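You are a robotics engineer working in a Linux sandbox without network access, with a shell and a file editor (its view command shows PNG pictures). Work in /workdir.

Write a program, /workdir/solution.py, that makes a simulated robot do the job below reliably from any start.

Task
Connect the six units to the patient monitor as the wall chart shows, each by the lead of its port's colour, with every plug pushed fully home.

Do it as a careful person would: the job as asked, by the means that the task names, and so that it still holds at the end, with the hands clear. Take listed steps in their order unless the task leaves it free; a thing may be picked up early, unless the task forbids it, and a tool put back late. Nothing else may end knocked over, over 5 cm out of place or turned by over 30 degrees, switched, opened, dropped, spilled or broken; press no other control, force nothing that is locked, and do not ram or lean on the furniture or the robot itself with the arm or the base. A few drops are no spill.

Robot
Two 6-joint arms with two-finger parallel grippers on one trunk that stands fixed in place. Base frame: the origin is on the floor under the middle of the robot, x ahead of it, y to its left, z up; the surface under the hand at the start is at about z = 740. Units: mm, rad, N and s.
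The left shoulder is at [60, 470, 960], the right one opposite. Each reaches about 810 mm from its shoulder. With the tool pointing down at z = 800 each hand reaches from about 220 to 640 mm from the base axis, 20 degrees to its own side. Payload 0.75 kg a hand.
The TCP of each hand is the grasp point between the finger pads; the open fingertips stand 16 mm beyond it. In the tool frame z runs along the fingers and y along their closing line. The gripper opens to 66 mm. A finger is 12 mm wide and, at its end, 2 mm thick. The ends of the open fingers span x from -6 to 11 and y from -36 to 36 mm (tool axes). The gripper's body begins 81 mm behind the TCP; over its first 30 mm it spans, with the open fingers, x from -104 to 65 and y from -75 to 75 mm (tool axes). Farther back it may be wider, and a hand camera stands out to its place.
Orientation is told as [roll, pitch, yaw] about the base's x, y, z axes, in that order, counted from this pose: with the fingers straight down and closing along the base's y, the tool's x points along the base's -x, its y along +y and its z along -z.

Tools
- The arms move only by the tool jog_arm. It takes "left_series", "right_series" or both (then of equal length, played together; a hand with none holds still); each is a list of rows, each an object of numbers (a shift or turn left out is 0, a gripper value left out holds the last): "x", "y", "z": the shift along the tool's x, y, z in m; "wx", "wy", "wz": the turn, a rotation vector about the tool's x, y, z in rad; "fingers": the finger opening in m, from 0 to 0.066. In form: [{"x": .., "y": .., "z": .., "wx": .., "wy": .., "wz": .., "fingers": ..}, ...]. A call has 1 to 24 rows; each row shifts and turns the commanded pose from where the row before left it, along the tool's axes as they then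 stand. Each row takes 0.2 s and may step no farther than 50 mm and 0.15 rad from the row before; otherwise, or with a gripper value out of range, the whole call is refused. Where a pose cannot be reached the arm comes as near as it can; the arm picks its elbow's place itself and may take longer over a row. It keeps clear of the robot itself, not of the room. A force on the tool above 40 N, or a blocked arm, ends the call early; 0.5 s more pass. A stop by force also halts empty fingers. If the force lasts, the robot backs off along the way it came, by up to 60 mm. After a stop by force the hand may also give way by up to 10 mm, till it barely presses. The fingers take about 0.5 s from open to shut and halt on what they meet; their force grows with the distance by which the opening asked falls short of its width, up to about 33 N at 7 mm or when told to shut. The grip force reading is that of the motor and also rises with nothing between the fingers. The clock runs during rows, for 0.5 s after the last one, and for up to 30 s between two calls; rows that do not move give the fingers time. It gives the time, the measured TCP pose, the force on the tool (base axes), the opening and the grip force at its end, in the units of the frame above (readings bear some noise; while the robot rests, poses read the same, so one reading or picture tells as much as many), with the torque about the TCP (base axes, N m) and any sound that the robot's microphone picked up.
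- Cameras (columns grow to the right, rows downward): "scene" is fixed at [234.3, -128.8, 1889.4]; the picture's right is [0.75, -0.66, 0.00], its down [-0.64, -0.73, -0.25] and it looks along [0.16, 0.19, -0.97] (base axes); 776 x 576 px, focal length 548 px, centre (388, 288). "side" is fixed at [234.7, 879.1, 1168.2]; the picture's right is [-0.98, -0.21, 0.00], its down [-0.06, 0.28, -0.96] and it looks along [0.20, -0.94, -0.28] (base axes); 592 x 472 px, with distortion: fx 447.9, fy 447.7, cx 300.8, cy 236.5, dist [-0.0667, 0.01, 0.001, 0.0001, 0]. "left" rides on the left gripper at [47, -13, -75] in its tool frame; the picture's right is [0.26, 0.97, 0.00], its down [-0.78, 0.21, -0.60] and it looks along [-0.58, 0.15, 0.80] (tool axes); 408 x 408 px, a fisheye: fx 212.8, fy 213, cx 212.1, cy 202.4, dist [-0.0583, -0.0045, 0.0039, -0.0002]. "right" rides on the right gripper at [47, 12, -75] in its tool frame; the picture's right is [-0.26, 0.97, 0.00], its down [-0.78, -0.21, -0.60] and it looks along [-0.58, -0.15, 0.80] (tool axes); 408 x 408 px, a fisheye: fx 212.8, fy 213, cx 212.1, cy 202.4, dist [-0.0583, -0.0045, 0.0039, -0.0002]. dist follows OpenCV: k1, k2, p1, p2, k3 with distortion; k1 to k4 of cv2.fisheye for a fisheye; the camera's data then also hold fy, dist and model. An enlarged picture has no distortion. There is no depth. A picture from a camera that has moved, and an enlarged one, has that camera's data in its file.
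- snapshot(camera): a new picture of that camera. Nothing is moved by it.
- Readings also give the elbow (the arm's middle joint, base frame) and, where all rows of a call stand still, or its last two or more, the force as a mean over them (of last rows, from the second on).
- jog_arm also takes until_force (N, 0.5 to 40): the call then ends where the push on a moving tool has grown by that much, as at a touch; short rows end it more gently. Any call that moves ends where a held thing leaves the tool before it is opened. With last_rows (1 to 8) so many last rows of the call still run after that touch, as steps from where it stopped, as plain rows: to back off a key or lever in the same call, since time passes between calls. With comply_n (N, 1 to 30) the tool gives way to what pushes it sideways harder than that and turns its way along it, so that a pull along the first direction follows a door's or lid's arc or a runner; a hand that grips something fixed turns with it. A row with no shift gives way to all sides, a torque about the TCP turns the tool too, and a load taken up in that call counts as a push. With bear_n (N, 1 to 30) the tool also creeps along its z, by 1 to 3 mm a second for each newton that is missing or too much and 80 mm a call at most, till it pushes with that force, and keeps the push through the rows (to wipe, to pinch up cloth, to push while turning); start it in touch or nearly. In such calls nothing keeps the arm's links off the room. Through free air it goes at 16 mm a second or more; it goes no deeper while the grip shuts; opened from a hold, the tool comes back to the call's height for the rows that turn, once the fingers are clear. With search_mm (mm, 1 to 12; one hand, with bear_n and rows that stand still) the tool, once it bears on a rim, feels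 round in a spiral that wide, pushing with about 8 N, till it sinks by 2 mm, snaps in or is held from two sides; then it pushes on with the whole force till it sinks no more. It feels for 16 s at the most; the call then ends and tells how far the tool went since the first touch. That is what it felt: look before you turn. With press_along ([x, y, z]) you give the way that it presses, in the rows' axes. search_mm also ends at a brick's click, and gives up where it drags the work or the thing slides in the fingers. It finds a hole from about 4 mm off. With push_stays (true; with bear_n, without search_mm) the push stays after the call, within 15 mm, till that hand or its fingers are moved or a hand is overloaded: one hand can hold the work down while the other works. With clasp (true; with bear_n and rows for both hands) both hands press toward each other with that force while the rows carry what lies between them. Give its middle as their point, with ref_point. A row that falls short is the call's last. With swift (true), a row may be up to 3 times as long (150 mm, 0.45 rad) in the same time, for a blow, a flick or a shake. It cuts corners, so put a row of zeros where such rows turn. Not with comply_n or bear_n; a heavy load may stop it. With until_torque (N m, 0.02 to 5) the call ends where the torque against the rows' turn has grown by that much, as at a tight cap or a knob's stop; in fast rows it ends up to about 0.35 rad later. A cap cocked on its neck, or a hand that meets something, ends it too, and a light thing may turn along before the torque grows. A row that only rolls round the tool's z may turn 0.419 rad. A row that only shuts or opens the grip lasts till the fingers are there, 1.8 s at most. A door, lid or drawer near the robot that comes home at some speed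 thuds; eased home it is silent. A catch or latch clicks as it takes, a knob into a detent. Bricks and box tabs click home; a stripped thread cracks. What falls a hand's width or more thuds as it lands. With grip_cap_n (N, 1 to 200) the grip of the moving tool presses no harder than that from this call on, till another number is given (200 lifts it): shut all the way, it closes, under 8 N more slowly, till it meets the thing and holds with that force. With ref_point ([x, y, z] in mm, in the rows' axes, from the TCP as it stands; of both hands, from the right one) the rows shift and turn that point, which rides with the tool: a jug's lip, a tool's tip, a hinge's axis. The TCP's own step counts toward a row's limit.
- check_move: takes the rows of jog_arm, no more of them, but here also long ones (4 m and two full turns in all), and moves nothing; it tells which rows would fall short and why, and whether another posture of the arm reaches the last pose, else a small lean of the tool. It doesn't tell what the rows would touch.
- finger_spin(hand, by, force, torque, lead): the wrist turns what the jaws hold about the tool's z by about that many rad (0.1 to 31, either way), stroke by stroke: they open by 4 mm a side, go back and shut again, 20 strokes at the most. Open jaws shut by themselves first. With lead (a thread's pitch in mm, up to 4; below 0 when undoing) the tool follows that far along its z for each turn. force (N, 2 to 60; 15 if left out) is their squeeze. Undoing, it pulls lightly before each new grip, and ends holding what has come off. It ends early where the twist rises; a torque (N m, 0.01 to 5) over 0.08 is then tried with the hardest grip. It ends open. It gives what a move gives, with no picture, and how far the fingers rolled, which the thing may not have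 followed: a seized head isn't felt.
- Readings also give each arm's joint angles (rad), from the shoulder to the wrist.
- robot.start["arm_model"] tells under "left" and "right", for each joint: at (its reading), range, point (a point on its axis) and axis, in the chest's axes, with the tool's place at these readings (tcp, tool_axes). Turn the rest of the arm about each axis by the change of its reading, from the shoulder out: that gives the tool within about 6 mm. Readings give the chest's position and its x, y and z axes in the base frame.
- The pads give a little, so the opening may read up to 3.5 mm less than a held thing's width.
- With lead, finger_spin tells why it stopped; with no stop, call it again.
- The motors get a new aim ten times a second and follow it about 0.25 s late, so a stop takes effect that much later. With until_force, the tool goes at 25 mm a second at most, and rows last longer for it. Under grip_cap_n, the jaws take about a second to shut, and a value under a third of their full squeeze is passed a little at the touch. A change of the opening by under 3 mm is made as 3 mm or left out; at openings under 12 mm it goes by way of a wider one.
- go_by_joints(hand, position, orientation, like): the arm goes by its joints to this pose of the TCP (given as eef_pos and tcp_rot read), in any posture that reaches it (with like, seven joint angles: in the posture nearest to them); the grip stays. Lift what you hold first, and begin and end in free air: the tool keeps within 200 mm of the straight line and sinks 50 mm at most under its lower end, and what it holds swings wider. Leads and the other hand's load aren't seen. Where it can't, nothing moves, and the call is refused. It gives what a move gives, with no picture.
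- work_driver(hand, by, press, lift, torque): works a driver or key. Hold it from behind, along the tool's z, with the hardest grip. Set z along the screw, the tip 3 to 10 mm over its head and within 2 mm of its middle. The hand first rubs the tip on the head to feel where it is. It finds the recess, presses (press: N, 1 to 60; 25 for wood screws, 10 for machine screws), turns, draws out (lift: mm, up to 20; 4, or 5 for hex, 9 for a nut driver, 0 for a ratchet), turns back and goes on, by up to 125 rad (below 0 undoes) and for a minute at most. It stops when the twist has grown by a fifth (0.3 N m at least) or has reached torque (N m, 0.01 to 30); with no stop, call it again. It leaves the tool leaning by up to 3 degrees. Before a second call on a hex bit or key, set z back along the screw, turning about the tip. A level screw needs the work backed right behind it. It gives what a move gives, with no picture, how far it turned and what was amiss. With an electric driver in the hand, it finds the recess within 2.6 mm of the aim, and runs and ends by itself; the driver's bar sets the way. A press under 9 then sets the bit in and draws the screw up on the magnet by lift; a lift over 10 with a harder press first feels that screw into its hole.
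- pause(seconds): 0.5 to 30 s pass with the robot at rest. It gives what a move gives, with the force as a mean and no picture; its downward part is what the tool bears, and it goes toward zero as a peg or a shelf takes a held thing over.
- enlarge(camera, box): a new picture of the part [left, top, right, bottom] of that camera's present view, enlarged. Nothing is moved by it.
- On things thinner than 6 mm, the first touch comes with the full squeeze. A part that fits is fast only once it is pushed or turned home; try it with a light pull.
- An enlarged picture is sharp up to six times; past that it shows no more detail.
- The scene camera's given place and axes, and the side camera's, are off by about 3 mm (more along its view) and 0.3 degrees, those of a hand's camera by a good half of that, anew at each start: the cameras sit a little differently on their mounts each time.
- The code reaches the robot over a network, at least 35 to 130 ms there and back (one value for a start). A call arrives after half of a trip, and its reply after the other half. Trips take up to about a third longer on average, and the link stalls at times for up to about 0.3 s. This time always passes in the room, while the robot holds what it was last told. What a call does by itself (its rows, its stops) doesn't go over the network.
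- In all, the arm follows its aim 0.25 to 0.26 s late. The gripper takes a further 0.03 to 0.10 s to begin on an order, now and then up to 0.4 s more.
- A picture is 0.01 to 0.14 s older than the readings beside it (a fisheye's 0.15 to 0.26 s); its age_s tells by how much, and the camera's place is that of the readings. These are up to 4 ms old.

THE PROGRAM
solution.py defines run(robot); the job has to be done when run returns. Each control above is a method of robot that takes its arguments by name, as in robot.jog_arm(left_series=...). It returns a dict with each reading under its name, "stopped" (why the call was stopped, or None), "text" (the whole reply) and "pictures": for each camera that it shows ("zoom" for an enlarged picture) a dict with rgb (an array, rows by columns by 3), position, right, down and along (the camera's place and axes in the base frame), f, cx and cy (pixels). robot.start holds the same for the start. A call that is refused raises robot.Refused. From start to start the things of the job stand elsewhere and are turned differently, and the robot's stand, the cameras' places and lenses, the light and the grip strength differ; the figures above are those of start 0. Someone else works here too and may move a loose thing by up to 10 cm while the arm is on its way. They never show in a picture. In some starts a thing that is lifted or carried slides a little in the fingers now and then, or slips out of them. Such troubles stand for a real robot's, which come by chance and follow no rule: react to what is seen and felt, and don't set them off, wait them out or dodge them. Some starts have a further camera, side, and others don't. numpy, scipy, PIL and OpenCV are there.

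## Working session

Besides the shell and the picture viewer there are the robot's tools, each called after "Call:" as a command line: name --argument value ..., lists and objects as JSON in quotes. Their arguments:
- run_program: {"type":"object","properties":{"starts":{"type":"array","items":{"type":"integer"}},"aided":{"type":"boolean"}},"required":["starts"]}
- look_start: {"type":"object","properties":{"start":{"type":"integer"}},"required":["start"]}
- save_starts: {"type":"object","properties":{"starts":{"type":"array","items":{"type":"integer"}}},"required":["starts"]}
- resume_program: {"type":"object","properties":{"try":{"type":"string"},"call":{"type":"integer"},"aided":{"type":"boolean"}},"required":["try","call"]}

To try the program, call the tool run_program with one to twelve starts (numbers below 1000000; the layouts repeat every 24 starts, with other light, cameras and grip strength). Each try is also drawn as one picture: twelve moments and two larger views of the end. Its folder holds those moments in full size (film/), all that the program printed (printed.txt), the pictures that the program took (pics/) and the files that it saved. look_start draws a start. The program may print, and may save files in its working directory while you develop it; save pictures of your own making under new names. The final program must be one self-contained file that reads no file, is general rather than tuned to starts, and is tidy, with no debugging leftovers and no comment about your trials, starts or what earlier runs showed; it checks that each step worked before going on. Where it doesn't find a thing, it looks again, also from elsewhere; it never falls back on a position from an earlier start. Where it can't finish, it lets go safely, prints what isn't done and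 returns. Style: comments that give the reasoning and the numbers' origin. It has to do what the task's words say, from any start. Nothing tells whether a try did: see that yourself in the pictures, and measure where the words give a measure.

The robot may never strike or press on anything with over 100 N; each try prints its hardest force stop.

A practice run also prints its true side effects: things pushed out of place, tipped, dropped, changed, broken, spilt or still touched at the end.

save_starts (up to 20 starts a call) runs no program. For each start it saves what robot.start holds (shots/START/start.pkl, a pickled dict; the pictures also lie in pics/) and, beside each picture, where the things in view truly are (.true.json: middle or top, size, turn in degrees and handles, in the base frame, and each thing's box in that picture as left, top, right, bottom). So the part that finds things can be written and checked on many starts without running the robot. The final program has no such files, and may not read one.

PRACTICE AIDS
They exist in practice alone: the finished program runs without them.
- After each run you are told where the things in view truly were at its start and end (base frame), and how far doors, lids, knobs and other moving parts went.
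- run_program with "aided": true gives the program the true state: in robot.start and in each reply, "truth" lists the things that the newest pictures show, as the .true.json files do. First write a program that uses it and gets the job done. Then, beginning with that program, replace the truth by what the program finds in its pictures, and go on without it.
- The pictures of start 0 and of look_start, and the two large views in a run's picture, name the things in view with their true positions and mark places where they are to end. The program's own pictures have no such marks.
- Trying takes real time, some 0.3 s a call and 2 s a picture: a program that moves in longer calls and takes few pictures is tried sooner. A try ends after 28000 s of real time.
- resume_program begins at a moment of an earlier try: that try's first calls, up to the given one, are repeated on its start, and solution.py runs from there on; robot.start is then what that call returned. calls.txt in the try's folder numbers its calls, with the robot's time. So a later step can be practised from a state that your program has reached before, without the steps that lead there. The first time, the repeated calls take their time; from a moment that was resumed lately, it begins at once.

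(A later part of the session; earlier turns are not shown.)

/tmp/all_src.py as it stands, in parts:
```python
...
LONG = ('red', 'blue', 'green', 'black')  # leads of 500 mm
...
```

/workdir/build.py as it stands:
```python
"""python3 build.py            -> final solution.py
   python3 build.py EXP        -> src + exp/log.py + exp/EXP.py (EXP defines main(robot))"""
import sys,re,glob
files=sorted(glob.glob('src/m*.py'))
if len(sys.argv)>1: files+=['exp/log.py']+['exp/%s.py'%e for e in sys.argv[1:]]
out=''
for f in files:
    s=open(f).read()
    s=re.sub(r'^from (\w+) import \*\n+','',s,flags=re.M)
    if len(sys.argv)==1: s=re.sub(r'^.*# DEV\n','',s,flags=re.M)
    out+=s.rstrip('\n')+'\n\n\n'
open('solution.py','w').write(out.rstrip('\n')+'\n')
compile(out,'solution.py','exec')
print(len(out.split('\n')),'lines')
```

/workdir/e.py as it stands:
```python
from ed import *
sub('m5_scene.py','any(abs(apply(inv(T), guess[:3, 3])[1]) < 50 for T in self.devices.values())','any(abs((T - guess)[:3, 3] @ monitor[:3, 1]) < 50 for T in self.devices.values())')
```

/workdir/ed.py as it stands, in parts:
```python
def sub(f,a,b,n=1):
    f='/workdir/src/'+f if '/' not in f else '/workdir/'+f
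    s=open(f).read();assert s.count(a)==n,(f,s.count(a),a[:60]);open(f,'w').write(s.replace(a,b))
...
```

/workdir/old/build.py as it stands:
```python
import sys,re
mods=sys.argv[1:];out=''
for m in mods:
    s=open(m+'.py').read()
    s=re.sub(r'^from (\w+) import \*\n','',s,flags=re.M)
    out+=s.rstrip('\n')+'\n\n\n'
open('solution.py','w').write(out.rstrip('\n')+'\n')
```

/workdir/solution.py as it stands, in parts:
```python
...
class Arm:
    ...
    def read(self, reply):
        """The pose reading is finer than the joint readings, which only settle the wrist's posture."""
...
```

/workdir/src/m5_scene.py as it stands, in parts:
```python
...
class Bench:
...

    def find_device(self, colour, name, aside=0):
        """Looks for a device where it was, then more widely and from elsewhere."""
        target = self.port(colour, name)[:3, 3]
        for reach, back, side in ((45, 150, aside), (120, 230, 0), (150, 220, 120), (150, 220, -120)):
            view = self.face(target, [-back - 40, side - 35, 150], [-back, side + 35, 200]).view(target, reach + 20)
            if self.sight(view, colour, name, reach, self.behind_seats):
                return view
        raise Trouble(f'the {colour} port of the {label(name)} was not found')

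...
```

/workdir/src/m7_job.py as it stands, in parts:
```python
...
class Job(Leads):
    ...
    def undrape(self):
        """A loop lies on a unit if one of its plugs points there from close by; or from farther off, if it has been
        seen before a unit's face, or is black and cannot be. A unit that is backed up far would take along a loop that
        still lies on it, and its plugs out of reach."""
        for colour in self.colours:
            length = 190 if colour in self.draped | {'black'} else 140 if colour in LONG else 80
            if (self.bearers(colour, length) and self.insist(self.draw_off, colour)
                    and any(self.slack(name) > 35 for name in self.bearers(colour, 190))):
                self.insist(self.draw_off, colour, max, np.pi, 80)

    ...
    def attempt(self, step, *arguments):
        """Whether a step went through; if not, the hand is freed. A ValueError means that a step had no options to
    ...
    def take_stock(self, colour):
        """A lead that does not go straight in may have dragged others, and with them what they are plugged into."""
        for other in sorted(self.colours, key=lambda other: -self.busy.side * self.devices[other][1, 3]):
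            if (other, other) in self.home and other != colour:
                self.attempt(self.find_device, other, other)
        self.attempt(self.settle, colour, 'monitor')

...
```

View /workdir/v/a.png

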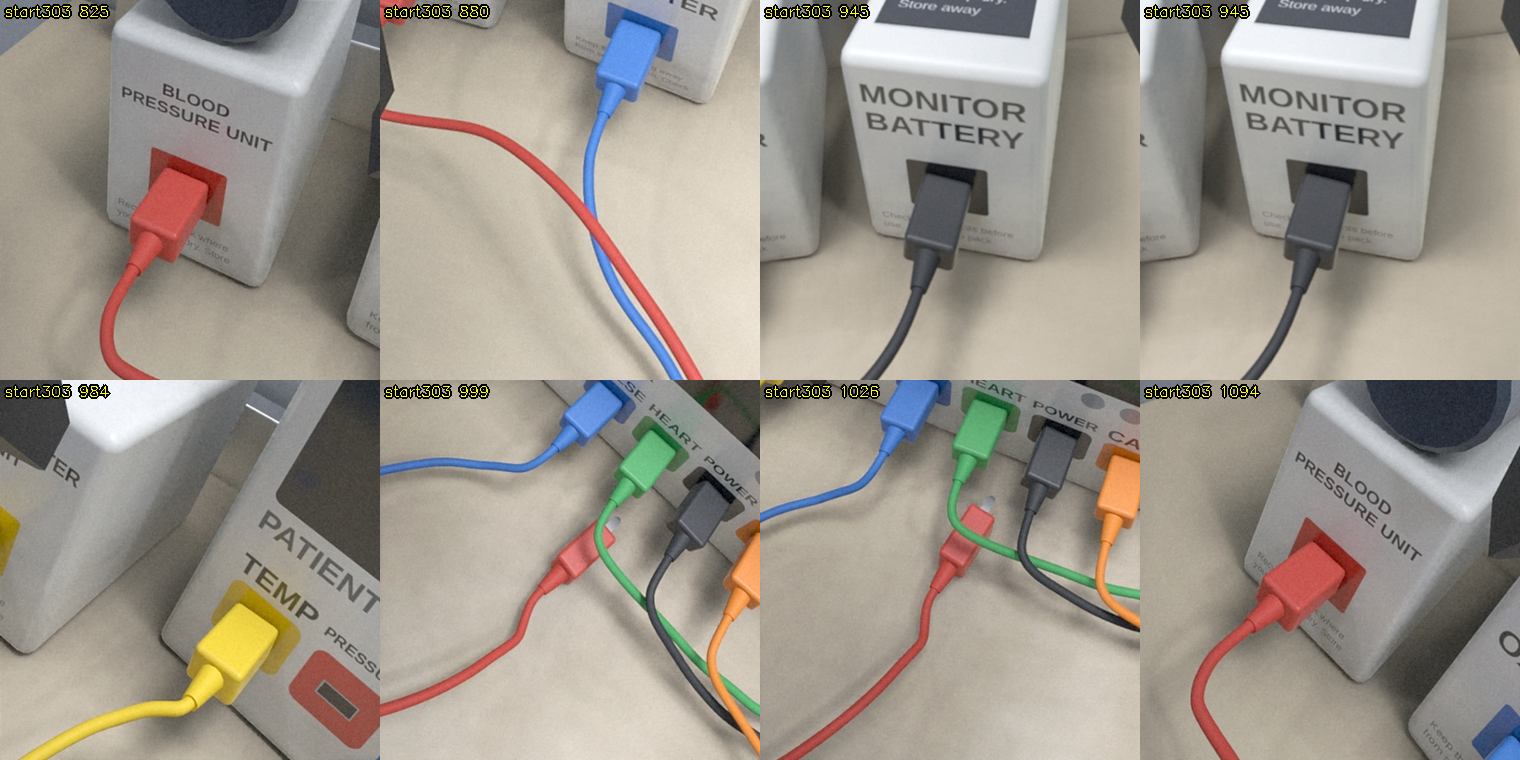

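```bash
cd /workdir && export OMP_NUM_THREADS=1; cat > e_.py <<'E'
from ed import *
sub('m7_job.py',"else 140 if colour in LONG else 80","else 140")
sub('m5_scene.py','''    def find_device(self, colour, name, aside=0):
        """Looks for a device where it was, then more widely and from elsewhere."""''','''    def find_device(self, colour, name, aside=0, wary=False):
        """Looks for a device where it was, then more widely and from elsewhere. One that may have come forward is
        looked for from afar at once, lest the hand meet it."""''')
sub('m5_scene.py',"(150, 220, 120), (150, 220, -120)):","(150, 220, 120), (150, 220, -120))[wary:]:")
sub('m7_job.py','''what they are plugged into."""
''','''what they are plugged into."""
        self.attempt(self.find_device, 'blue', 'monitor', 0, True)
''')
E
python3 e_.py; ./ev.sh 055_start300 1 560 | cut -c1-130; for s in 301 302 305 310 311; do echo == $s; ./ev.sh 055_start$s 1 | grep -v "HOME\| WAY " | cut -c1-130; done
```

```text
180 ORDER ('orange', 'yellow', 'blue', 'red', 'black', 'green')
185 ROUND orange orange [391 19 746 -2 -0 -76] right [-25 0 0 6] [370 -45 -76] pivot
226 STUCK orange orange [34.3 5.8 -3.8]
240 AGAIN ora/ora home
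251 WAY orange monitor [440 -58 754 -33 20 45] right [45 0 33 1] 
279 HOME orange monitor [34.7 -0.8 -3.6]
291 ROUND yellow monitor [296 21 744 -0 -2 103] left [0 0 0 6] [380 64 43] pivot
330 HOME yellow monitor [34.8 0.4 -1.5]
351 TROUBLE the yellow plug lies out of reach
380 TROUBLE no loose yellow plug was found
396 TUG yellow [186 62 747 0 0 170] [248 67 747 0 0 170] right [0 0 0 2] [420 -10 747 0 0 170]
432 ROUND yellow yellow [302 7 745 -3 -2 166] left [20 0 0 6] [297 37 -34] pivot
477 HOME yellow yellow [33.4 0.1 -2.7]
485 WAY blue monitor [364 271 743 5 -4 69] left [45 0 0 1] 
508 HOME blue monitor [10.2 0.5 -0.4]
516 WAY blue blue [315 285 746 -2 -0 70] left [45 0 0 1] 
539 HOME blue blue [12 0.6 -0.2]
550 WAY red monitor [256 311 748 1 1 111] left [45 0 0 1] 
== 301
72 ROUND green way_off [480 -447 747 -2 -2 -118] right [20 0 0 6] [360 -459 -78]
202 ORDER ('orange', 'yellow', 'green', 'black', 'blue', 'red')
207 ROUND orange monitor [469 -58 746 -5 -0 -97] right [0 0 28 6] [473 -88 -37] pivot
223 RESEAT
250 STUCK orange monitor [36.6 0.5 -4.9]
267 AGAIN ora/mon home
324 ROUND yellow yellow [288 -48 744 2 -3 82] left [0 0 0 6] [320 47 82] pivot
371 STUCK yellow yellow [36.7 0.9 -5.4]
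386 AGAIN yel/yel home
431 TROUBLE out of reach
604 MISSED blue monitor [1.4 -0.9 0.2]
701 ROUND red red [265 257 746 2 1 79] left [-25 0 0 6] [290 290 79] pivot
== 302
90 ROUND yellow way_aloft [311 -35 742 0 -1 85] left [20 1 0 6] [326 219 107]
225 ORDER ('yellow', 'orange', 'blue', 'red', 'green', 'black')
289 ASKEW [414 191 746 0 0 12]
342 ROUND orange monitor [475 -81 746 -3 -1 -74] right [0 0 0 6] [475 -81 -34] pivot
357 RESEAT
437 ROUND blue monitor [419 363 747 2 -2 112] left [0 0 -20 6] [444 246 72] pivot
454 RESEAT
552 ROUND red red [242 397 746 0 0 101] left [0 0 12 6] [271 403 101] pivot
651 MISSED green green [2.3 -0.3 -1.9]
698 TUG black [495 -263 747 -3 -1 -73] [475 -191 746 0 0 -80] right [20 0 0 2] [417 -203 746 0 0 -80]
== 305
75 ROUND green way_off [358 -582 745 -2 2 -125] right [20 1 0 6] [268 -581 -85]
110 ROUND blue way_off [476 155 745 2 -1 81] left [0 0 -12 6] [379 337 81]
275 ORDER ('orange', 'yellow', 'blue', 'red', 'green', 'black')
280 ROUND orange orange [418 -62 745 -2 -0 -104] right [0 0 0 6] [385 -89 -104] pivot
402 ROUND yellow monitor [474 -14 745 -0 -0 -45] left [30 0 12 6] [474 -14 -65] pivot
452 ROUND blue monitor [531 157 744 -1 1 22] left [30 0 -12 6] [376 -40 -58] 
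482 ROUND blue monitor [378 -36 746 -0 1 -58] right [20 0 0 6] [402 -98 -58] pivot
557 ROUND red monitor [498 363 745 2 1 63] left [20 0 0 6] [369 -47 -57] 
589 ROUND red monitor [368 -45 746 0 1 -69] right [20 0 0 6] [363 -104 -69] pivot
800 STUCK black black [8.8 0.1 -1]
814 AGAIN bla/bla home
== 310
83 ROUND orange way_aloft [423 172 748 -2 1 -59] left [45 0 0 6] [460 -106 -71]
220 ORDER ('orange', 'yellow', 'green', 'black', 'blue', 'red')
460 ROUND black monitor [498 -232 750 -2 0 -44] right [20 0 0 6] [393 82 56] 
521 TUG black [414 55 757 -2 1 45] [380 24 749 0 0 20] right [20 0 0 2] [398 -136 749 0 0 20]
587 ROUND black monitor [378 -128 743 78 24 -19] right [20 0 -90 6] [323 105 81] 
590 TROUBLE the black plug is no longer where it was
642 ROUND black monitor [440 -117 752 5 1 20] right [20 0 0 6] [341 45 80] 
645 ROUND black monitor [440 -116 763 2 -8 22] right [20 0 0 6] [340 45 82] 
674 ROUND black monitor [339 43 750 -2 2 84] left [20 0 0 6] [325 101 84] pivot
747 ROUND blue monitor [362 541 748 4 -2 104] left [0 0 -12 6] [362 541 84] pivot
761 RESEAT
874 ROUND red red [255 361 749 -1 -0 102] left [30 0 12 6] [287 369 102] pivot
== 311
199 ORDER ('orange', 'yellow', 'black', 'green', 'red', 'blue')
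204 ROUND orange orange [388 124 746 0 -1 -44] right [0 0 28 6] [414 7 -24] pivot
261 ROUND orange monitor [453 17 747 0 0 51] right [20 0 0 6] [453 17 71] pivot
309 ROUND yellow yellow [284 44 744 -1 -0 54] left [20 0 0 6] [346 120 54] pivot
399 ROUND black monitor [500 -236 749 -6 -5 -91] right [0 0 0 6] [500 -236 -71] pivot
415 RESEAT
480 ROUND green monitor [421 -284 748 2 0 -67] right [20 0 0 6] [402 80 33] 
516 ROUND green monitor [399 79 742 -1 -1 62] left [20 0 0 6] [422 115 62] pivot
596 ROUND red monitor [358 565 747 3 -2 104] left [20 0 0 6] [358 565 64] pivot
760 AGAIN yel/mon stuck
```

```bash
cd /workdir && python3 build.py && python3 lint.py; awk 'length>120' solution.py; wc -l solution.py; diff -r src src_055; python3 -c "import ast;ast.parse(open('solution.py').read())"
```

```text
2559 lines
unused def run
unused local near_other view
undefined set()
2556 solution.py
diff -r src/m5_scene.py src_055/m5_scene.py
51c51
<         self.draped = set()  # the leads that are seen to hang before a unit's face
---
>         self.draped = set()  # the leads whose loops lie on a unit
242,244c242,243
<     def find_device(self, colour, name, aside=0, wary=False):
<         """Looks for a device where it was, then more widely and from elsewhere. One that may have come forward is
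<         looked for from afar at once, lest the hand meet it."""
---
>     def find_device(self, colour, name, aside=0):
>         """Looks for a device where it was, then more widely and from elsewhere."""
246c245
<         for reach, back, side in ((45, 150, aside), (120, 230, 0), (150, 220, 120), (150, 220, -120))[wary:]:
---
>         for reach, back, side in ((45, 150, aside), (120, 230, 0), (150, 220, 120), (150, 220, -120)):
diff -r src/m6_ways.py src_055/m6_ways.py
398,400c398,400
<     def bearers(self, colour, length):
<         """The units into which a lead's cable would run within so many mm, if it went on straight from its plugs."""
<         points = np.reshape([apply(T, lattice(np.r_[-length:-39:10], [0], [0])) for T in self.loose[colour]], (-1, 3))
---
>     def bearers(self, colour):
>         """The units on top of which a lead's loop must lie, to judge by the way its plugs point."""
>         points = np.reshape([apply(T, lattice(np.r_[-40:-191:-10], [0], [0])) for T in self.loose[colour]], (-1, 3))
diff -r src/m7_job.py src_055/m7_job.py
101a102,103
>         if self.bearers('black'):
>             self.draped.add('black')
127,133c129,131
<         """A loop lies on a unit if one of its plugs points there from close by; or from farther off, if it has been
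<         seen before a unit's face, or is black and cannot be. A unit that is backed up far would take along a loop that
<         still lies on it, and its plugs out of reach."""
<         for colour in self.colours:
<             length = 190 if colour in self.draped | {'black'} else 140
<             if (self.bearers(colour, length) and self.insist(self.draw_off, colour)
<                     and any(self.slack(name) > 35 for name in self.bearers(colour, 190))):
---
>         """A unit that is backed up far would take along a loop that still lies on it, and its plugs out of reach."""
>         for colour in sorted(self.draped.intersection(self.colours)):
>             if self.insist(self.draw_off, colour) and any(self.slack(name) > 35 for name in self.bearers(colour)):
626d623
<         self.attempt(self.find_device, 'blue', 'monitor', 0, True)
```

```bash
cd /workdir && cp -r src src_056 && cp solution.py solution_056_final.py && grep -n "def near_other" -A12 solution.py; grep -n "DEV\|open(" solution.py | head
```

```text
1265:        def near_other(view, P):
1266-            return norm((P - other[:3, 3])[..., :2]) < 40
1267-
1268-        port, guesses, places = self.port(colour, name), [], (np.r_[-reach:reach:3.], np.r_[-reach:reach:1.5])
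1269-        other = self.devices.get(colour, np.eye(4)) if name == 'monitor' else self.port(colour, 'monitor')
1270-        for yaw in (0, .6, -.6, 1.1, -1.1) if reach > 60 and name != 'monitor' else [0]:
1271-            found = find_plate(view, port @ upright([0, 0, 0], yaw), colour, *places, other)
1272-            guesses += [] if found is None else [found @ inv(port) @ self.devices[name]]
1273-        if name == 'monitor':
1274-            row = find_row(view, self.table + PORT_HEIGHT)
1275-            turned = [nudge(T, np.r_[yaw * ROW[colour], 0, 0, 0, 0, yaw])
1276-                      for T in guesses for yaw in (.2, -.2, .4, -.4)]
1277-            return [self.devices[name]] + guesses + [row] * (row is not None) + turned * (reach > 60)
2163:        def is_open(T):
```

Call:
run_program --starts '[312,313,314,315,316,317,318,319,320,321,322,323]'

```text
start 312: the program ran to its end; ended at 1046 s after 738 calls; force stops 1, the hardest at 44 N; side effects: none; picture: runs/056_start312/film.png
truly, at the start (base frame, mm): red lead middle [367.0, 210.0, 743.0]; red plug middle [372.0, 341.0, 747.0], turned -7.0 degrees; red plug middle [417.0, 335.0, 747.0], turned -7.0 degrees; blue lead middle [457.0, 209.0, 744.0]; blue plug middle [462.0, 339.0, 747.0], turned -21.0 degrees; blue plug middle [505.0, 323.0, 747.0], turned -21.0 degrees; yellow lead middle [385.0, 20.0, 743.0]; yellow plug middle [348.0, 116.0, 747.0], turned 8.0 degrees; yellow plug middle [394.0, 123.0, 747.0], turned 8.0 degrees; orange lead middle [486.0, 119.0, 743.0]; orange plug middle [439.0, 27.0, 747.0], turned 166.0 degrees; orange plug middle [483.0, 16.0, 747.0], turned 166.0 degrees; green lead middle [263.0, -135.0, 743.0]; green plug middle [282.0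, -263.0, 747.0], turned -161.0 degrees; green plug middle [325.0, -248.0, 747.0], turned -161.0 degrees; black lead middle [415.0, -226.0, 743.0]
truly, at the end (base frame, mm): red lead middle [451.0, 269.0, 757.0]; red plug middle [589.0, 406.0, 780.0], turned -101.0 degrees; red plug middle [536.0, 92.0, 780.0], turned -100.0 degrees; blue lead middle [457.0, 200.0, 757.0]; blue plug middle [575.0, 321.0, 780.0], turned -99.0 degrees; blue plug middle [529.0, 57.0, 780.0], turned -101.0 degrees; yellow lead middle [465.0, 179.0, 762.0]; yellow plug middle [569.0, 222.0, 780.0], turned -100.0 degrees; yellow plug middle [552.0, 126.0, 780.0], turned -100.0 degrees; orange lead middle [418.0, -87.0, 762.0]; orange plug middle [503.0, -153.0, 780.0], turned -100.0 degrees; orange plug middle [522.0, -52.0, 780.0], turned -100.0 degrees; green lead middle [399.0, -94.0, 762.0]; green plug middle [480.0, -244.0, 781.0], turned -100.0 degrees; green plug middle [525.0, 21.0, 780.0], turned -99.0 degrees; black lead middle [379.0, -156.0, 758.0]

start 313: the program ran to its end; ended at 993 s after 686 calls; force stops 2, the hardest at 52 N; side effects: none; picture: runs/056_start313/film.png
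truly, at the start (base frame, mm): red lead middle [382.0, 381.0, 743.0]; red plug middle [395.0, 494.0, 747.0], turned 21.0 degrees; red plug middle [438.0, 510.0, 747.0], turned 21.0 degrees; blue lead middle [433.0, 214.0, 743.0]; blue plug middle [384.0, 332.0, 747.0], turned 12.0 degrees; blue plug middle [429.0, 342.0, 747.0], turned 12.0 degrees; yellow lead middle [314.0, 21.0, 743.0]; yellow plug middle [304.0, 120.0, 747.0], turned 0.0 degrees; yellow plug middle [350.0, 120.0, 747.0], turned 0.0 degrees; orange lead middle [366.0, 89.0, 746.0]; orange plug middle [342.0, -10.0, 747.0], turned 179.0 degrees; orange plug middle [388.0, -10.0, 747.0], turned 179.0 degrees; green lead middle [336.0, -294.0, 743.0]; green plug middle [298.0, -416.0, 747.0], turned 168.0 degrees; green plug middle [343.0, -425.0, 747.0], turned 168.0 degrees; black lead middle [373.0, -112.0, 743.0]
truly, at the end (base frame, mm): red lead middle [407.0, 257.0, 759.0]; red plug middle [535.0, 414.0, 780.0], turned -97.0 degrees; red plug middle [493.0, 76.0, 780.0], turned -97.0 degrees; blue lead middle [427.0, 187.0, 773.0]; blue plug middle [517.0, 309.0, 780.0], turned -83.0 degrees; blue plug middle [488.0, 41.0, 780.0], turned -98.0 degrees; yellow lead middle [420.0, 161.0, 764.0]; yellow plug middle [519.0, 205.0, 780.0], turned -97.0 degrees; yellow plug middle [507.0, 110.0, 780.0], turned -97.0 degrees; orange lead middle [385.0, -100.0, 761.0]; orange plug middle [474.0, -158.0, 780.0], turned -97.0 degrees; orange plug middle [485.0, -68.0, 780.0], turned -97.0 degrees; green lead middle [363.0, -112.0, 760.0]; green plug middle [454.0, -250.0, 780.0], turned -97.0 degrees; green plug middle [486.0, 4.0, 780.0], turned -96.0 degrees; black lead middle [359.0, -185.0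, 759.0]

start 314: the program ran to its end; ended at 1189 s after 798 calls; force stops 2, the hardest at 56 N; side effects: none; picture: runs/056_start314/film.png
truly, at the start (base frame, mm): red lead middle [306.0, 110.0, 743.0]; red plug middle [221.0, 225.0, 747.0], turned 27.0 degrees; red plug middle [262.0, 246.0, 747.0], turned 27.0 degrees; blue lead middle [335.0, 248.0, 743.0]; blue plug middle [304.0, 372.0, 747.0], turned 4.0 degrees; blue plug middle [350.0, 375.0, 747.0], turned 4.0 degrees; yellow lead middle [370.0, -203.0, 746.0]; yellow plug middle [279.0, -154.0, 747.0], turned 47.0 degrees; yellow plug middle [326.0, -105.0, 747.0], turned 37.0 degrees; orange lead middle [427.0, 49.0, 743.0]; orange plug middle [383.0, -45.0, 747.0], turned 168.0 degrees; orange plug middle [428.0, -54.0, 747.0], turned 168.0 degrees; green lead middle [407.0, -306.0, 744.0]; green plug middle [343.0, -418.0, 747.0], turned 163.0 degrees; green plug middle [390.0, -437.0, 747.0], turned 165.0 degrees; black lead middle [389.0, -240.0, 745.0]
truly, at the end (base frame, mm): red lead middle [355.0, 169.0, 759.0]; red plug middle [430.0, 354.0, 780.0], turned -72.0 degrees; red plug middle [485.0, 27.0, 780.0], turned -81.0 degrees; blue lead middle [369.0, 95.0, 758.0]; blue plug middle [451.0, 247.0, 780.0], turned -80.0 degrees; blue plug middle [491.0, -8.0, 780.0], turned -82.0 degrees; yellow lead middle [399.0, 65.0, 760.0]; yellow plug middle [475.0, 143.0, 780.0], turned 105.0 degrees; yellow plug middle [490.0, 64.0, 780.0], turned -81.0 degrees; orange lead middle [428.0, -171.0, 764.0]; orange plug middle [531.0, -210.0, 780.0], turned -85.0 degrees; orange plug middle [518.0, -114.0, 780.0], turned -81.0 degrees; green lead middle [444.0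, -201.0, 778.0]; green plug middle [541.0, -316.0, 781.0], turned -81.0 degrees; green plug middle [499.0, -44.0, 780.0], turned -81.0 degrees; black lead middle [443.0, -222.0, 760.0]

start 315: the program ran to its end; ended at 1070 s after 705 calls; force stops 0; side effects: none; picture: runs/056_start315/film.png
truly, at the start (base frame, mm): red lead middle [441.0, 317.0, 743.0]; red plug middle [392.0, 451.0, 747.0], turned 11.0 degrees; red plug middle [437.0, 460.0, 747.0], turned 11.0 degrees; blue lead middle [474.0, 179.0, 751.0]; blue plug middle [409.0, 266.0, 747.0], turned 25.0 degrees; blue plug middle [451.0, 285.0, 747.0], turned 25.0 degrees; yellow lead middle [246.0, -64.0, 743.0]; yellow plug middle [277.0, 34.0, 747.0], turned -30.0 degrees; yellow plug middle [317.0, 11.0, 747.0], turned -30.0 degrees; orange lead middle [406.0, 131.0, 743.0]; orange plug middle [398.0, 28.0, 747.0], turned -171.0 degrees; orange plug middle [443.0, 35.0, 747.0], turned -171.0 degrees; green lead middle [254.0, -237.0, 743.0]; green plug middle [212.0, -360.0, 747.0], turned 171.0 degrees; green plug middle [258.0, -367.0, 747.0], turned 171.0 degrees; black lead middle [409.0, -137.0, 743.0]
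truly, at the end (base frame, mm): red lead middle [412.0, 228.0, 759.0]; red plug middle [545.0, 375.0, 781.0], turned -90.0 degrees; red plug middle [504.0, 61.0, 780.0], turned -98.0 degrees; blue lead middle [449.0, 170.0, 770.0]; blue plug middle [535.0, 283.0, 780.0], turned -97.0 degrees; blue plug middle [499.0, 26.0, 780.0], turned -98.0 degrees; yellow lead middle [429.0, 152.0, 761.0]; yellow plug middle [532.0, 186.0, 780.0], turned -98.0 degrees; yellow plug middle [519.0, 96.0, 780.0], turned -98.0 degrees; orange lead middle [392.0, -120.0, 765.0]; orange plug middle [478.0, -192.0, 780.0], turned -100.0 degrees; orange plug middle [495.0, -83.0, 780.0], turned -98.0 degrees; green lead middle [374.0, -132.0, 761.0]; green plug middle [458.0, -282.0, 780.0], turned -98.0 degrees; green plug middle [496.0, -11.0, 780.0], turned -97.0 degrees; black lead middle [364.0, -197.0, 756.0]

start 316: the program ran to its end; ended at 1255 s after 864 calls; force stops 1, the hardest at 45 N; side effects: none; picture: runs/056_start316/film.png
truly, at the start (base frame, mm): red lead middle [429.0, 318.0, 743.0]; red plug middle [407.0, 459.0, 747.0], turned 0.0 degrees; red plug middle [453.0, 458.0, 747.0], turned 0.0 degrees; blue lead middle [470.0, 209.0, 744.0]; blue plug middle [429.0, 323.0, 747.0], turned 22.0 degrees; blue plug middle [472.0, 340.0, 747.0], turned 22.0 degrees; yellow lead middle [273.0, 20.0, 743.0]; yellow plug middle [271.0, 123.0, 747.0], turned -11.0 degrees; yellow plug middle [316.0, 114.0, 747.0], turned -11.0 degrees; orange lead middle [469.0, 138.0, 746.0]; orange plug middle [406.0, 63.0, 747.0], turned 143.0 degrees; orange plug middle [443.0, 36.0, 747.0], turned 143.0 degrees; green lead middle [252.0, -305.0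, 743.0]; green plug middle [209.0, -418.0, 747.0], turned 154.0 degrees; green plug middle [251.0, -438.0, 747.0], turned 154.0 degrees; black lead middle [391.0, -159.0, 743.0]
truly, at the end (base frame, mm): red lead middle [410.0, 226.0, 759.0]; red plug middle [547.0, 378.0, 780.0], turned -94.0 degrees; red plug middle [485.0, 46.0, 780.0], turned -101.0 degrees; blue lead middle [396.0, 154.0, 760.0]; blue plug middle [523.0, 260.0, 781.0], turned -89.0 degrees; blue plug middle [478.0, 11.0, 780.0], turned -102.0 degrees; yellow lead middle [413.0, 135.0, 770.0]; yellow plug middle [518.0, 160.0, 780.0], turned -101.0 degrees; yellow plug middle [502.0, 79.0, 780.0], turned -101.0 degrees; orange lead middle [365.0, -129.0, 765.0]; orange plug middle [448.0, -197.0, 780.0], turned -102.0 degrees; orange plug middle [468.0, -97.0, 780.0], turned -101.0 degrees; green lead middle [341.0, -133.0, 761.0]; green plug middle [419.0, -280.0, 780.0], turned -112.0 degrees; green plug middle [473.0, -25.0, 780.0], turned -101.0 degrees; black lead middle [352.0, -203.0, 771.0]
Trouble: something lies under the fingers
Trouble: something lies under the fingers

start 317: the program ran to its end; ended at 2341 s after 1563 calls; force stops 1, the hardest at 40 N; side effects: none; picture: runs/056_start317/film.png
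truly, at the start (base frame, mm): red lead middle [289.0, 230.0, 743.0]; red plug middle [362.0, 353.0, 747.0], turned -40.0 degrees; red plug middle [397.0, 323.0, 747.0], turned -40.0 degrees; blue lead middle [425.0, 260.0, 743.0]; blue plug middle [458.0, 384.0, 747.0], turned -25.0 degrees; blue plug middle [499.0, 365.0, 747.0], turned -25.0 degrees; yellow lead middle [278.0, 4.0, 743.0]; yellow plug middle [297.0, 106.0, 747.0], turned -23.0 degrees; yellow plug middle [339.0, 88.0, 747.0], turned -23.0 degrees; orange lead middle [408.0, 88.0, 743.0]; orange plug middle [388.0, -13.0, 747.0], turned -178.0 degrees; orange plug middle [434.0, -11.0, 747.0], turned -178.0 degrees; green lead middle [343.0, -333.0, 745.0]; green plug middle [284.0, -446.0, 747.0], turned 160.0 degrees; green plug middle [327.0, -462.0, 747.0], turned 160.0 degrees; black lead middle [248.0, -208.0, 743.0]
truly, at the end (base frame, mm): red lead middle [431.0, 244.0, 760.0]; red plug middle [566.0, 403.0, 780.0], turned -92.0 degrees; red plug middle [503.0, 57.0, 780.0], turned -101.0 degrees; blue lead middle [426.0, 179.0, 760.0]; blue plug middle [550.0, 300.0, 780.0], turned -100.0 degrees; blue plug middle [496.0, 21.0, 780.0], turned -101.0 degrees; yellow lead middle [435.0, 158.0, 762.0]; yellow plug middle [539.0, 190.0, 780.0], turned -101.0 degrees; yellow plug middle [520.0, 90.0, 780.0], turned -101.0 degrees; orange lead middle [383.0, -112.0, 761.0]; orange plug middle [469.0, -175.0, 780.0], turned -101.0 degrees; orange plug middle [486.0, -87.0, 780.0], turned -101.0 degrees; green lead middle [422.0, -119.0, 777.0]; green plug middle [491.0, -15.0, 780.0], turned -100.0 degrees; green plug middle [444.0, -262.0, 780.0], turned 80.0 degrees; black lead middle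 [344.0, -186.0, 758.0]
Trouble: the black plug did not go into the monitor
Trouble: the black plug did not go into the black unit
Trouble: the black plug did not go into the black unit
Trouble: the black plug is not seen in the fingers
Trouble: the black plug is not seen in the fingers
Trouble: the black plug did not go into the black unit
Trouble: something lies under the fingers
Trouble: something lies under the fingers
Trouble: the green plug is not seen in the fingers
Trouble: the green plug is not seen in the fingers

start 318: the program ran to its end; ended at 1331 s after 875 calls; force stops 2, the hardest at 44 N; side effects: none; picture: runs/056_start318/film.png
truly, at the start (base frame, mm): red lead middle [316.0, 455.0, 743.0]; red plug middle [360.0, 591.0, 747.0], turned -27.0 degrees; red plug middle [401.0, 569.0, 747.0], turned -27.0 degrees; blue lead middle [407.0, 322.0, 744.0]; blue plug middle [356.0, 439.0, 747.0], turned 14.0 degrees; blue plug middle [401.0, 449.0, 747.0], turned 14.0 degrees; yellow lead middle [310.0, -17.0, 745.0]; yellow plug middle [233.0, 62.0, 747.0], turned 33.0 degrees; yellow plug middle [310.0, 89.0, 747.0], turned 15.0 degrees; orange lead middle [407.0, 240.0, 744.0]; orange plug middle [401.0, 136.0, 747.0], turned -172.0 degrees; orange plug middle [447.0, 146.0, 747.0], turned -170.0 degrees; green lead middle [429.0, -294.0, 795.0]; green plug middle [357.0, -374.0, 747.0], turned 155.0 degrees; green plug middle [398.0, -394.0, 747.0], turned 155.0 degrees; black lead middle [306.0, -100.0, 743.0]
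truly, at the end (base frame, mm): red lead middle [375.0, 310.0, 761.0]; red plug middle [498.0, 455.0, 781.0], turned -93.0 degrees; red plug middle [484.0, 156.0, 780.0], turned -93.0 degrees; blue lead middle [381.0, 249.0, 759.0]; blue plug middle [494.0, 366.0, 781.0], turned -92.0 degrees; blue plug middle [482.0, 120.0, 780.0], turned -95.0 degrees; yellow lead middle [400.0, 238.0, 763.0]; yellow plug middle [500.0, 278.0, 780.0], turned -93.0 degrees; yellow plug middle [496.0, 191.0, 780.0], turned -93.0 degrees; orange lead middle [391.0, -18.0, 760.0]; orange plug middle [482.0, -75.0, 780.0], turned -93.0 degrees; orange plug middle [487.0, 11.0, 780.0], turned -93.0 degrees; green lead middle [438.0, -27.0, 780.0]; green plug middle [469.0, -186.0, 780.0], turned -93.0 degrees; green plug middle [482.0, 84.0, 780.0], turned -92.0 degrees; black lead middle [360.0, -107.0, 758.0]

start 319: the program ran to its end; ended at 1163 s after 801 calls; force stops 0; side effects: none; picture: runs/056_start319/film.png
truly, at the start (base frame, mm): red lead middle [360.0, 202.0, 743.0]; red plug middle [326.0, 326.0, 747.0], turned 17.0 degrees; red plug middle [370.0, 339.0, 747.0], turned 17.0 degrees; blue lead middle [454.0, 201.0, 744.0]; blue plug middle [450.0, 303.0, 747.0], turned -24.0 degrees; blue plug middle [492.0, 285.0, 747.0], turned -24.0 degrees; yellow lead middle [387.0, 4.0, 743.0]; yellow plug middle [352.0, 102.0, 747.0], turned 7.0 degrees; yellow plug middle [398.0, 107.0, 747.0], turned 7.0 degrees; orange lead middle [438.0, 94.0, 743.0]; orange plug middle [425.0, -8.0, 747.0], turned -174.0 degrees; orange plug middle [470.0, -4.0, 747.0], turned -174.0 degrees; green lead middle [307.0, -177.0, 743.0]; green plug middle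 [350.0, -300.0, 747.0], turned -151.0 degrees; green plug middle [387.0, -279.0, 747.0], turned -153.0 degrees; black lead middle [431.0, -247.0, 743.0]
truly, at the end (base frame, mm): red lead middle [443.0, 267.0, 757.0]; red plug middle [555.0, 430.0, 781.0], turned -89.0 degrees; red plug middle [549.0, 95.0, 780.0], turned -91.0 degrees; blue lead middle [476.0, 218.0, 769.0]; blue plug middle [553.0, 326.0, 781.0], turned -90.0 degrees; blue plug middle [549.0, 59.0, 780.0], turned -91.0 degrees; yellow lead middle [466.0, 169.0, 760.0]; yellow plug middle [562.0, 220.0, 780.0], turned -91.0 degrees; yellow plug middle [561.0, 131.0, 780.0], turned -91.0 degrees; orange lead middle [461.0, -86.0, 761.0]; orange plug middle [556.0, -137.0, 780.0], turned -91.0 degrees; orange plug middle [558.0, -49.0, 780.0], turned -91.0 degrees; green lead middle [446.0, -115.0, 761.0]; green plug middle [545.0, -258.0, 780.0], turned -92.0 degrees; green plug middle [550.0, 23.0, 780.0], turned -90.0 degrees; black lead middle [441.0, -183.0, 760.0]
Trouble: the orange plug is not seen in the fingers

start 320: the program ran to its end; ended at 1365 s after 884 calls; force stops 2, the hardest at 54 N; side effects: none; picture: runs/056_start320/film.png
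truly, at the start (base frame, mm): red lead middle [319.0, 350.0, 743.0]; red plug middle [263.0, 481.0, 747.0], turned 14.0 degrees; red plug middle [308.0, 492.0, 747.0], turned 14.0 degrees; blue lead middle [436.0, 211.0, 743.0]; blue plug middle [372.0, 321.0, 747.0], turned 20.0 degrees; blue plug middle [415.0, 337.0, 747.0], turned 20.0 degrees; yellow lead middle [377.0, -96.0, 743.0]; yellow plug middle [299.0, -28.0, 747.0], turned 36.0 degrees; yellow plug middle [336.0, -1.0, 747.0], turned 36.0 degrees; orange lead middle [476.0, 124.0, 745.0]; orange plug middle [419.0, 41.0, 747.0], turned 152.0 degrees; orange plug middle [459.0, 20.0, 747.0], turned 152.0 degrees; green lead middle [327.0, -215.0, 743.0]; green plug middle [324.0, -345.0, 747.0], turned -171.0 degrees; green plug middle [370.0, -337.0, 747.0], turned -171.0 degrees; black lead middle [511.0, -160.0, 787.0]
truly, at the end (base frame, mm): red lead middle [371.0, 249.0, 760.0]; red plug middle [463.0, 437.0, 780.0], turned -58.0 degrees; red plug middle [495.0, 110.0, 780.0], turned -83.0 degrees; blue lead middle [391.0, 200.0, 758.0]; blue plug middle [475.0, 343.0, 780.0], turned -83.0 degrees; blue plug middle [500.0, 74.0, 780.0], turned -83.0 degrees; yellow lead middle [402.0, 185.0, 764.0]; yellow plug middle [494.0, 252.0, 780.0], turned -84.0 degrees; yellow plug middle [501.0, 146.0, 780.0], turned -83.0 degrees; orange lead middle [433.0, -101.0, 766.0]; orange plug middle [531.0, -124.0, 780.0], turned -75.0 degrees; orange plug middle [524.0, -32.0, 780.0], turned -82.0 degrees; green lead middle [415.0, -104.0, 761.0]; green plug middle [536.0, -222.0, 781.0], turned -85.0 degrees; green plug middle [507.0, 38.0, 780.0], turned -82.0 degrees; black lead middle [507.0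, -156.0, 770.0]
Trouble: the black plug is no longer where it was

start 321: the program ran to its end; ended at 1570 s after 978 calls; force stops 1, the hardest at 40 N; side effects: none; picture: runs/056_start321/film.png
truly, at the start (base frame, mm): red lead middle [293.0, 111.0, 743.0]; red plug middle [212.0, 201.0, 747.0], turned 16.0 degrees; red plug middle [256.0, 213.0, 747.0], turned 16.0 degrees; blue lead middle [347.0, 138.0, 773.0]; blue plug middle [312.0, 239.0, 747.0], turned 0.0 degrees; blue plug middle [358.0, 239.0, 747.0], turned 0.0 degrees; yellow lead middle [320.0, -78.0, 743.0]; yellow plug middle [274.0, 14.0, 747.0], turned 14.0 degrees; yellow plug middle [319.0, 25.0, 747.0], turned 14.0 degrees; orange lead middle [398.0, 74.0, 744.0]; orange plug middle [421.0, -27.0, 747.0], turned -154.0 degrees; orange plug middle [462.0, -7.0, 747.0], turned -154.0 degrees; green lead middle [371.0, -320.0, 743.0]; green plug middle [366.0, -450.0, 747.0], turned -172.0 degrees; green plug middle [412.0, -443.0, 747.0], turned -172.0 degrees; black lead middle [463.0, -177.0, 743.0]
truly, at the end (base frame, mm): red lead middle [377.0, 160.0, 758.0]; red plug middle [435.0, 350.0, 780.0], turned 101.0 degrees; red plug middle [497.0, 17.0, 780.0], turned -81.0 degrees; blue lead middle [396.0, 95.0, 776.0]; blue plug middle [454.0, 246.0, 780.0], turned -78.0 degrees; blue plug middle [503.0, -18.0, 780.0], turned -80.0 degrees; yellow lead middle [396.0, 97.0, 770.0]; yellow plug middle [482.0, 154.0, 780.0], turned -80.0 degrees; yellow plug middle [501.0, 54.0, 780.0], turned -80.0 degrees; orange lead middle [447.0, -185.0, 776.0]; orange plug middle [546.0, -208.0, 780.0], turned 98.0 degrees; orange plug middle [534.0, -123.0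, 780.0], turned -81.0 degrees; green lead middle [431.0, -202.0, 761.0]; green plug middle [560.0, -310.0, 781.0], turned -79.0 degrees; green plug middle [512.0, -54.0, 780.0], turned -79.0 degrees; black lead middle [432.0, -254.0, 756.0]
Trouble: the left arm was stopped: out of reach
Trouble: the left arm was stopped: out of reach
Trouble: the black plug is no longer where it was
Trouble: the black plug is no longer where it was
Trouble: the right arm was stopped: stopped in row 1 (right hand): the force on the tool passed its limit at 40 N (the readings are from after the stop); the commanded pose is now the measured one
Trouble: the black plug is no longer where it was

start 322: the program ran to its end; ended at 1331 s after 833 calls; force stops 0; side effects: none; picture: runs/056_start322/film.png
truly, at the start (base frame, mm): red lead middle [370.0, 69.0, 744.0]; red plug middle [347.0, 187.0, 747.0], turned -17.0 degrees; red plug middle [392.0, 227.0, 747.0], turned -1.0 degrees; blue lead middle [408.0, 46.0, 744.0]; blue plug middle [430.0, 170.0, 747.0], turned -18.0 degrees; blue plug middle [472.0, 158.0, 747.0], turned -20.0 degrees; yellow lead middle [269.0, -229.0, 743.0]; yellow plug middle [287.0, -127.0, 747.0], turned -23.0 degrees; yellow plug middle [329.0, -145.0, 747.0], turned -22.0 degrees; orange lead middle [455.0, -120.0, 743.0]; orange plug middle [384.0, -195.0, 747.0], turned 150.0 degrees; orange plug middle [424.0, -218.0, 747.0], turned 150.0 degrees; green lead middle [326.0, -481.0, 745.0]; green plug middle [298.0, -596.0, 747.0], turned 178.0 degrees; green plug middle [344.0, -598.0, 747.0], turned 178.0 degrees; black lead middle [350.0, -284.0, 743.0]
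truly, at the end (base frame, mm): red lead middle [439.0, 90.0, 758.0]; red plug middle [578.0, 240.0, 781.0], turned -101.0 degrees; red plug middle [513.0, -82.0, 780.0], turned -103.0 degrees; blue lead middle [479.0, -5.0, 776.0]; blue plug middle [558.0, 142.0, 780.0], turned -99.0 degrees; blue plug middle [506.0, -118.0, 779.0], turned -101.0 degrees; yellow lead middle [444.0, 8.0, 778.0]; yellow plug middle [550.0, 47.0, 780.0], turned -101.0 degrees; yellow plug middle [530.0, -50.0, 780.0], turned -101.0 degrees; orange lead middle [393.0, -248.0, 760.0]; orange plug middle [476.0, -319.0, 780.0], turned -101.0 degrees; orange plug middle [494.0, -226.0, 780.0], turned -101.0 degrees; green lead middle [371.0, -256.0, 757.0]; green plug middle [443.0, -416.0, 780.0], turned -117.0 degrees; green plug middle [501.0, -154.0, 780.0], turned -101.0 degrees; black lead middle [373.0, -344.0, 763.0]
Trouble: the fingers shut on 19 mm, not on the green plug alone

start 323: the program ran to its end; ended at 1070 s after 695 calls; force stops 0; side effects: none; picture: runs/056_start323/film.png
truly, at the start (base frame, mm): red lead middle [216.0, 163.0, 743.0]; red plug middle [211.0, 305.0, 747.0], turned -7.0 degrees; red plug middle [256.0, 299.0, 747.0], turned -7.0 degrees; blue lead middle [337.0, 207.0, 743.0]; blue plug middle [339.0, 334.0, 747.0], turned -11.0 degrees; blue plug middle [384.0, 325.0, 747.0], turned -11.0 degrees; yellow lead middle [282.0, -100.0, 743.0]; yellow plug middle [280.0, 3.0, 747.0], turned -11.0 degrees; yellow plug middle [325.0, -6.0, 747.0], turned -11.0 degrees; orange lead middle [345.0, -43.0, 743.0]; orange plug middle [381.0, -140.0, 747.0], turned -146.0 degrees; orange plug middle [419.0, -114.0, 747.0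], turned -146.0 degrees; green lead middle [413.0, -431.0, 743.0]; green plug middle [453.0, -536.0, 747.0], turned -173.0 degrees; green plug middle [499.0, -531.0, 747.0], turned -173.0 degrees; black lead middle [430.0, -269.0, 743.0]
truly, at the end (base frame, mm): red lead middle [366.0, 159.0, 760.0]; red plug middle [449.0, 339.0, 780.0], turned -84.0 degrees; red plug middle [497.0, 9.0, 780.0], turned -83.0 degrees; blue lead middle [381.0, 90.0, 760.0]; blue plug middle [464.0, 237.0, 780.0], turned -82.0 degrees; blue plug middle [502.0, -27.0, 780.0], turned -82.0 degrees; yellow lead middle [399.0, 83.0, 763.0]; yellow plug middle [486.0, 149.0, 780.0], turned -81.0 degrees; yellow plug middle [502.0, 46.0, 780.0], turned -82.0 degrees; orange lead middle [436.0, -188.0, 763.0]; orange plug middle [538.0, -231.0, 780.0], turned -92.0 degrees; orange plug middle [528.0, -133.0, 780.0], turned -82.0 degrees; green lead middle [432.0, -221.0, 764.0]; green plug middle [549.0, -335.0, 781.0], turned -81.0 degrees; green plug middle [509.0, -62.0, 780.0], turned -81.0 degrees; black lead middle [431.0, -278.0, 757.0]
```

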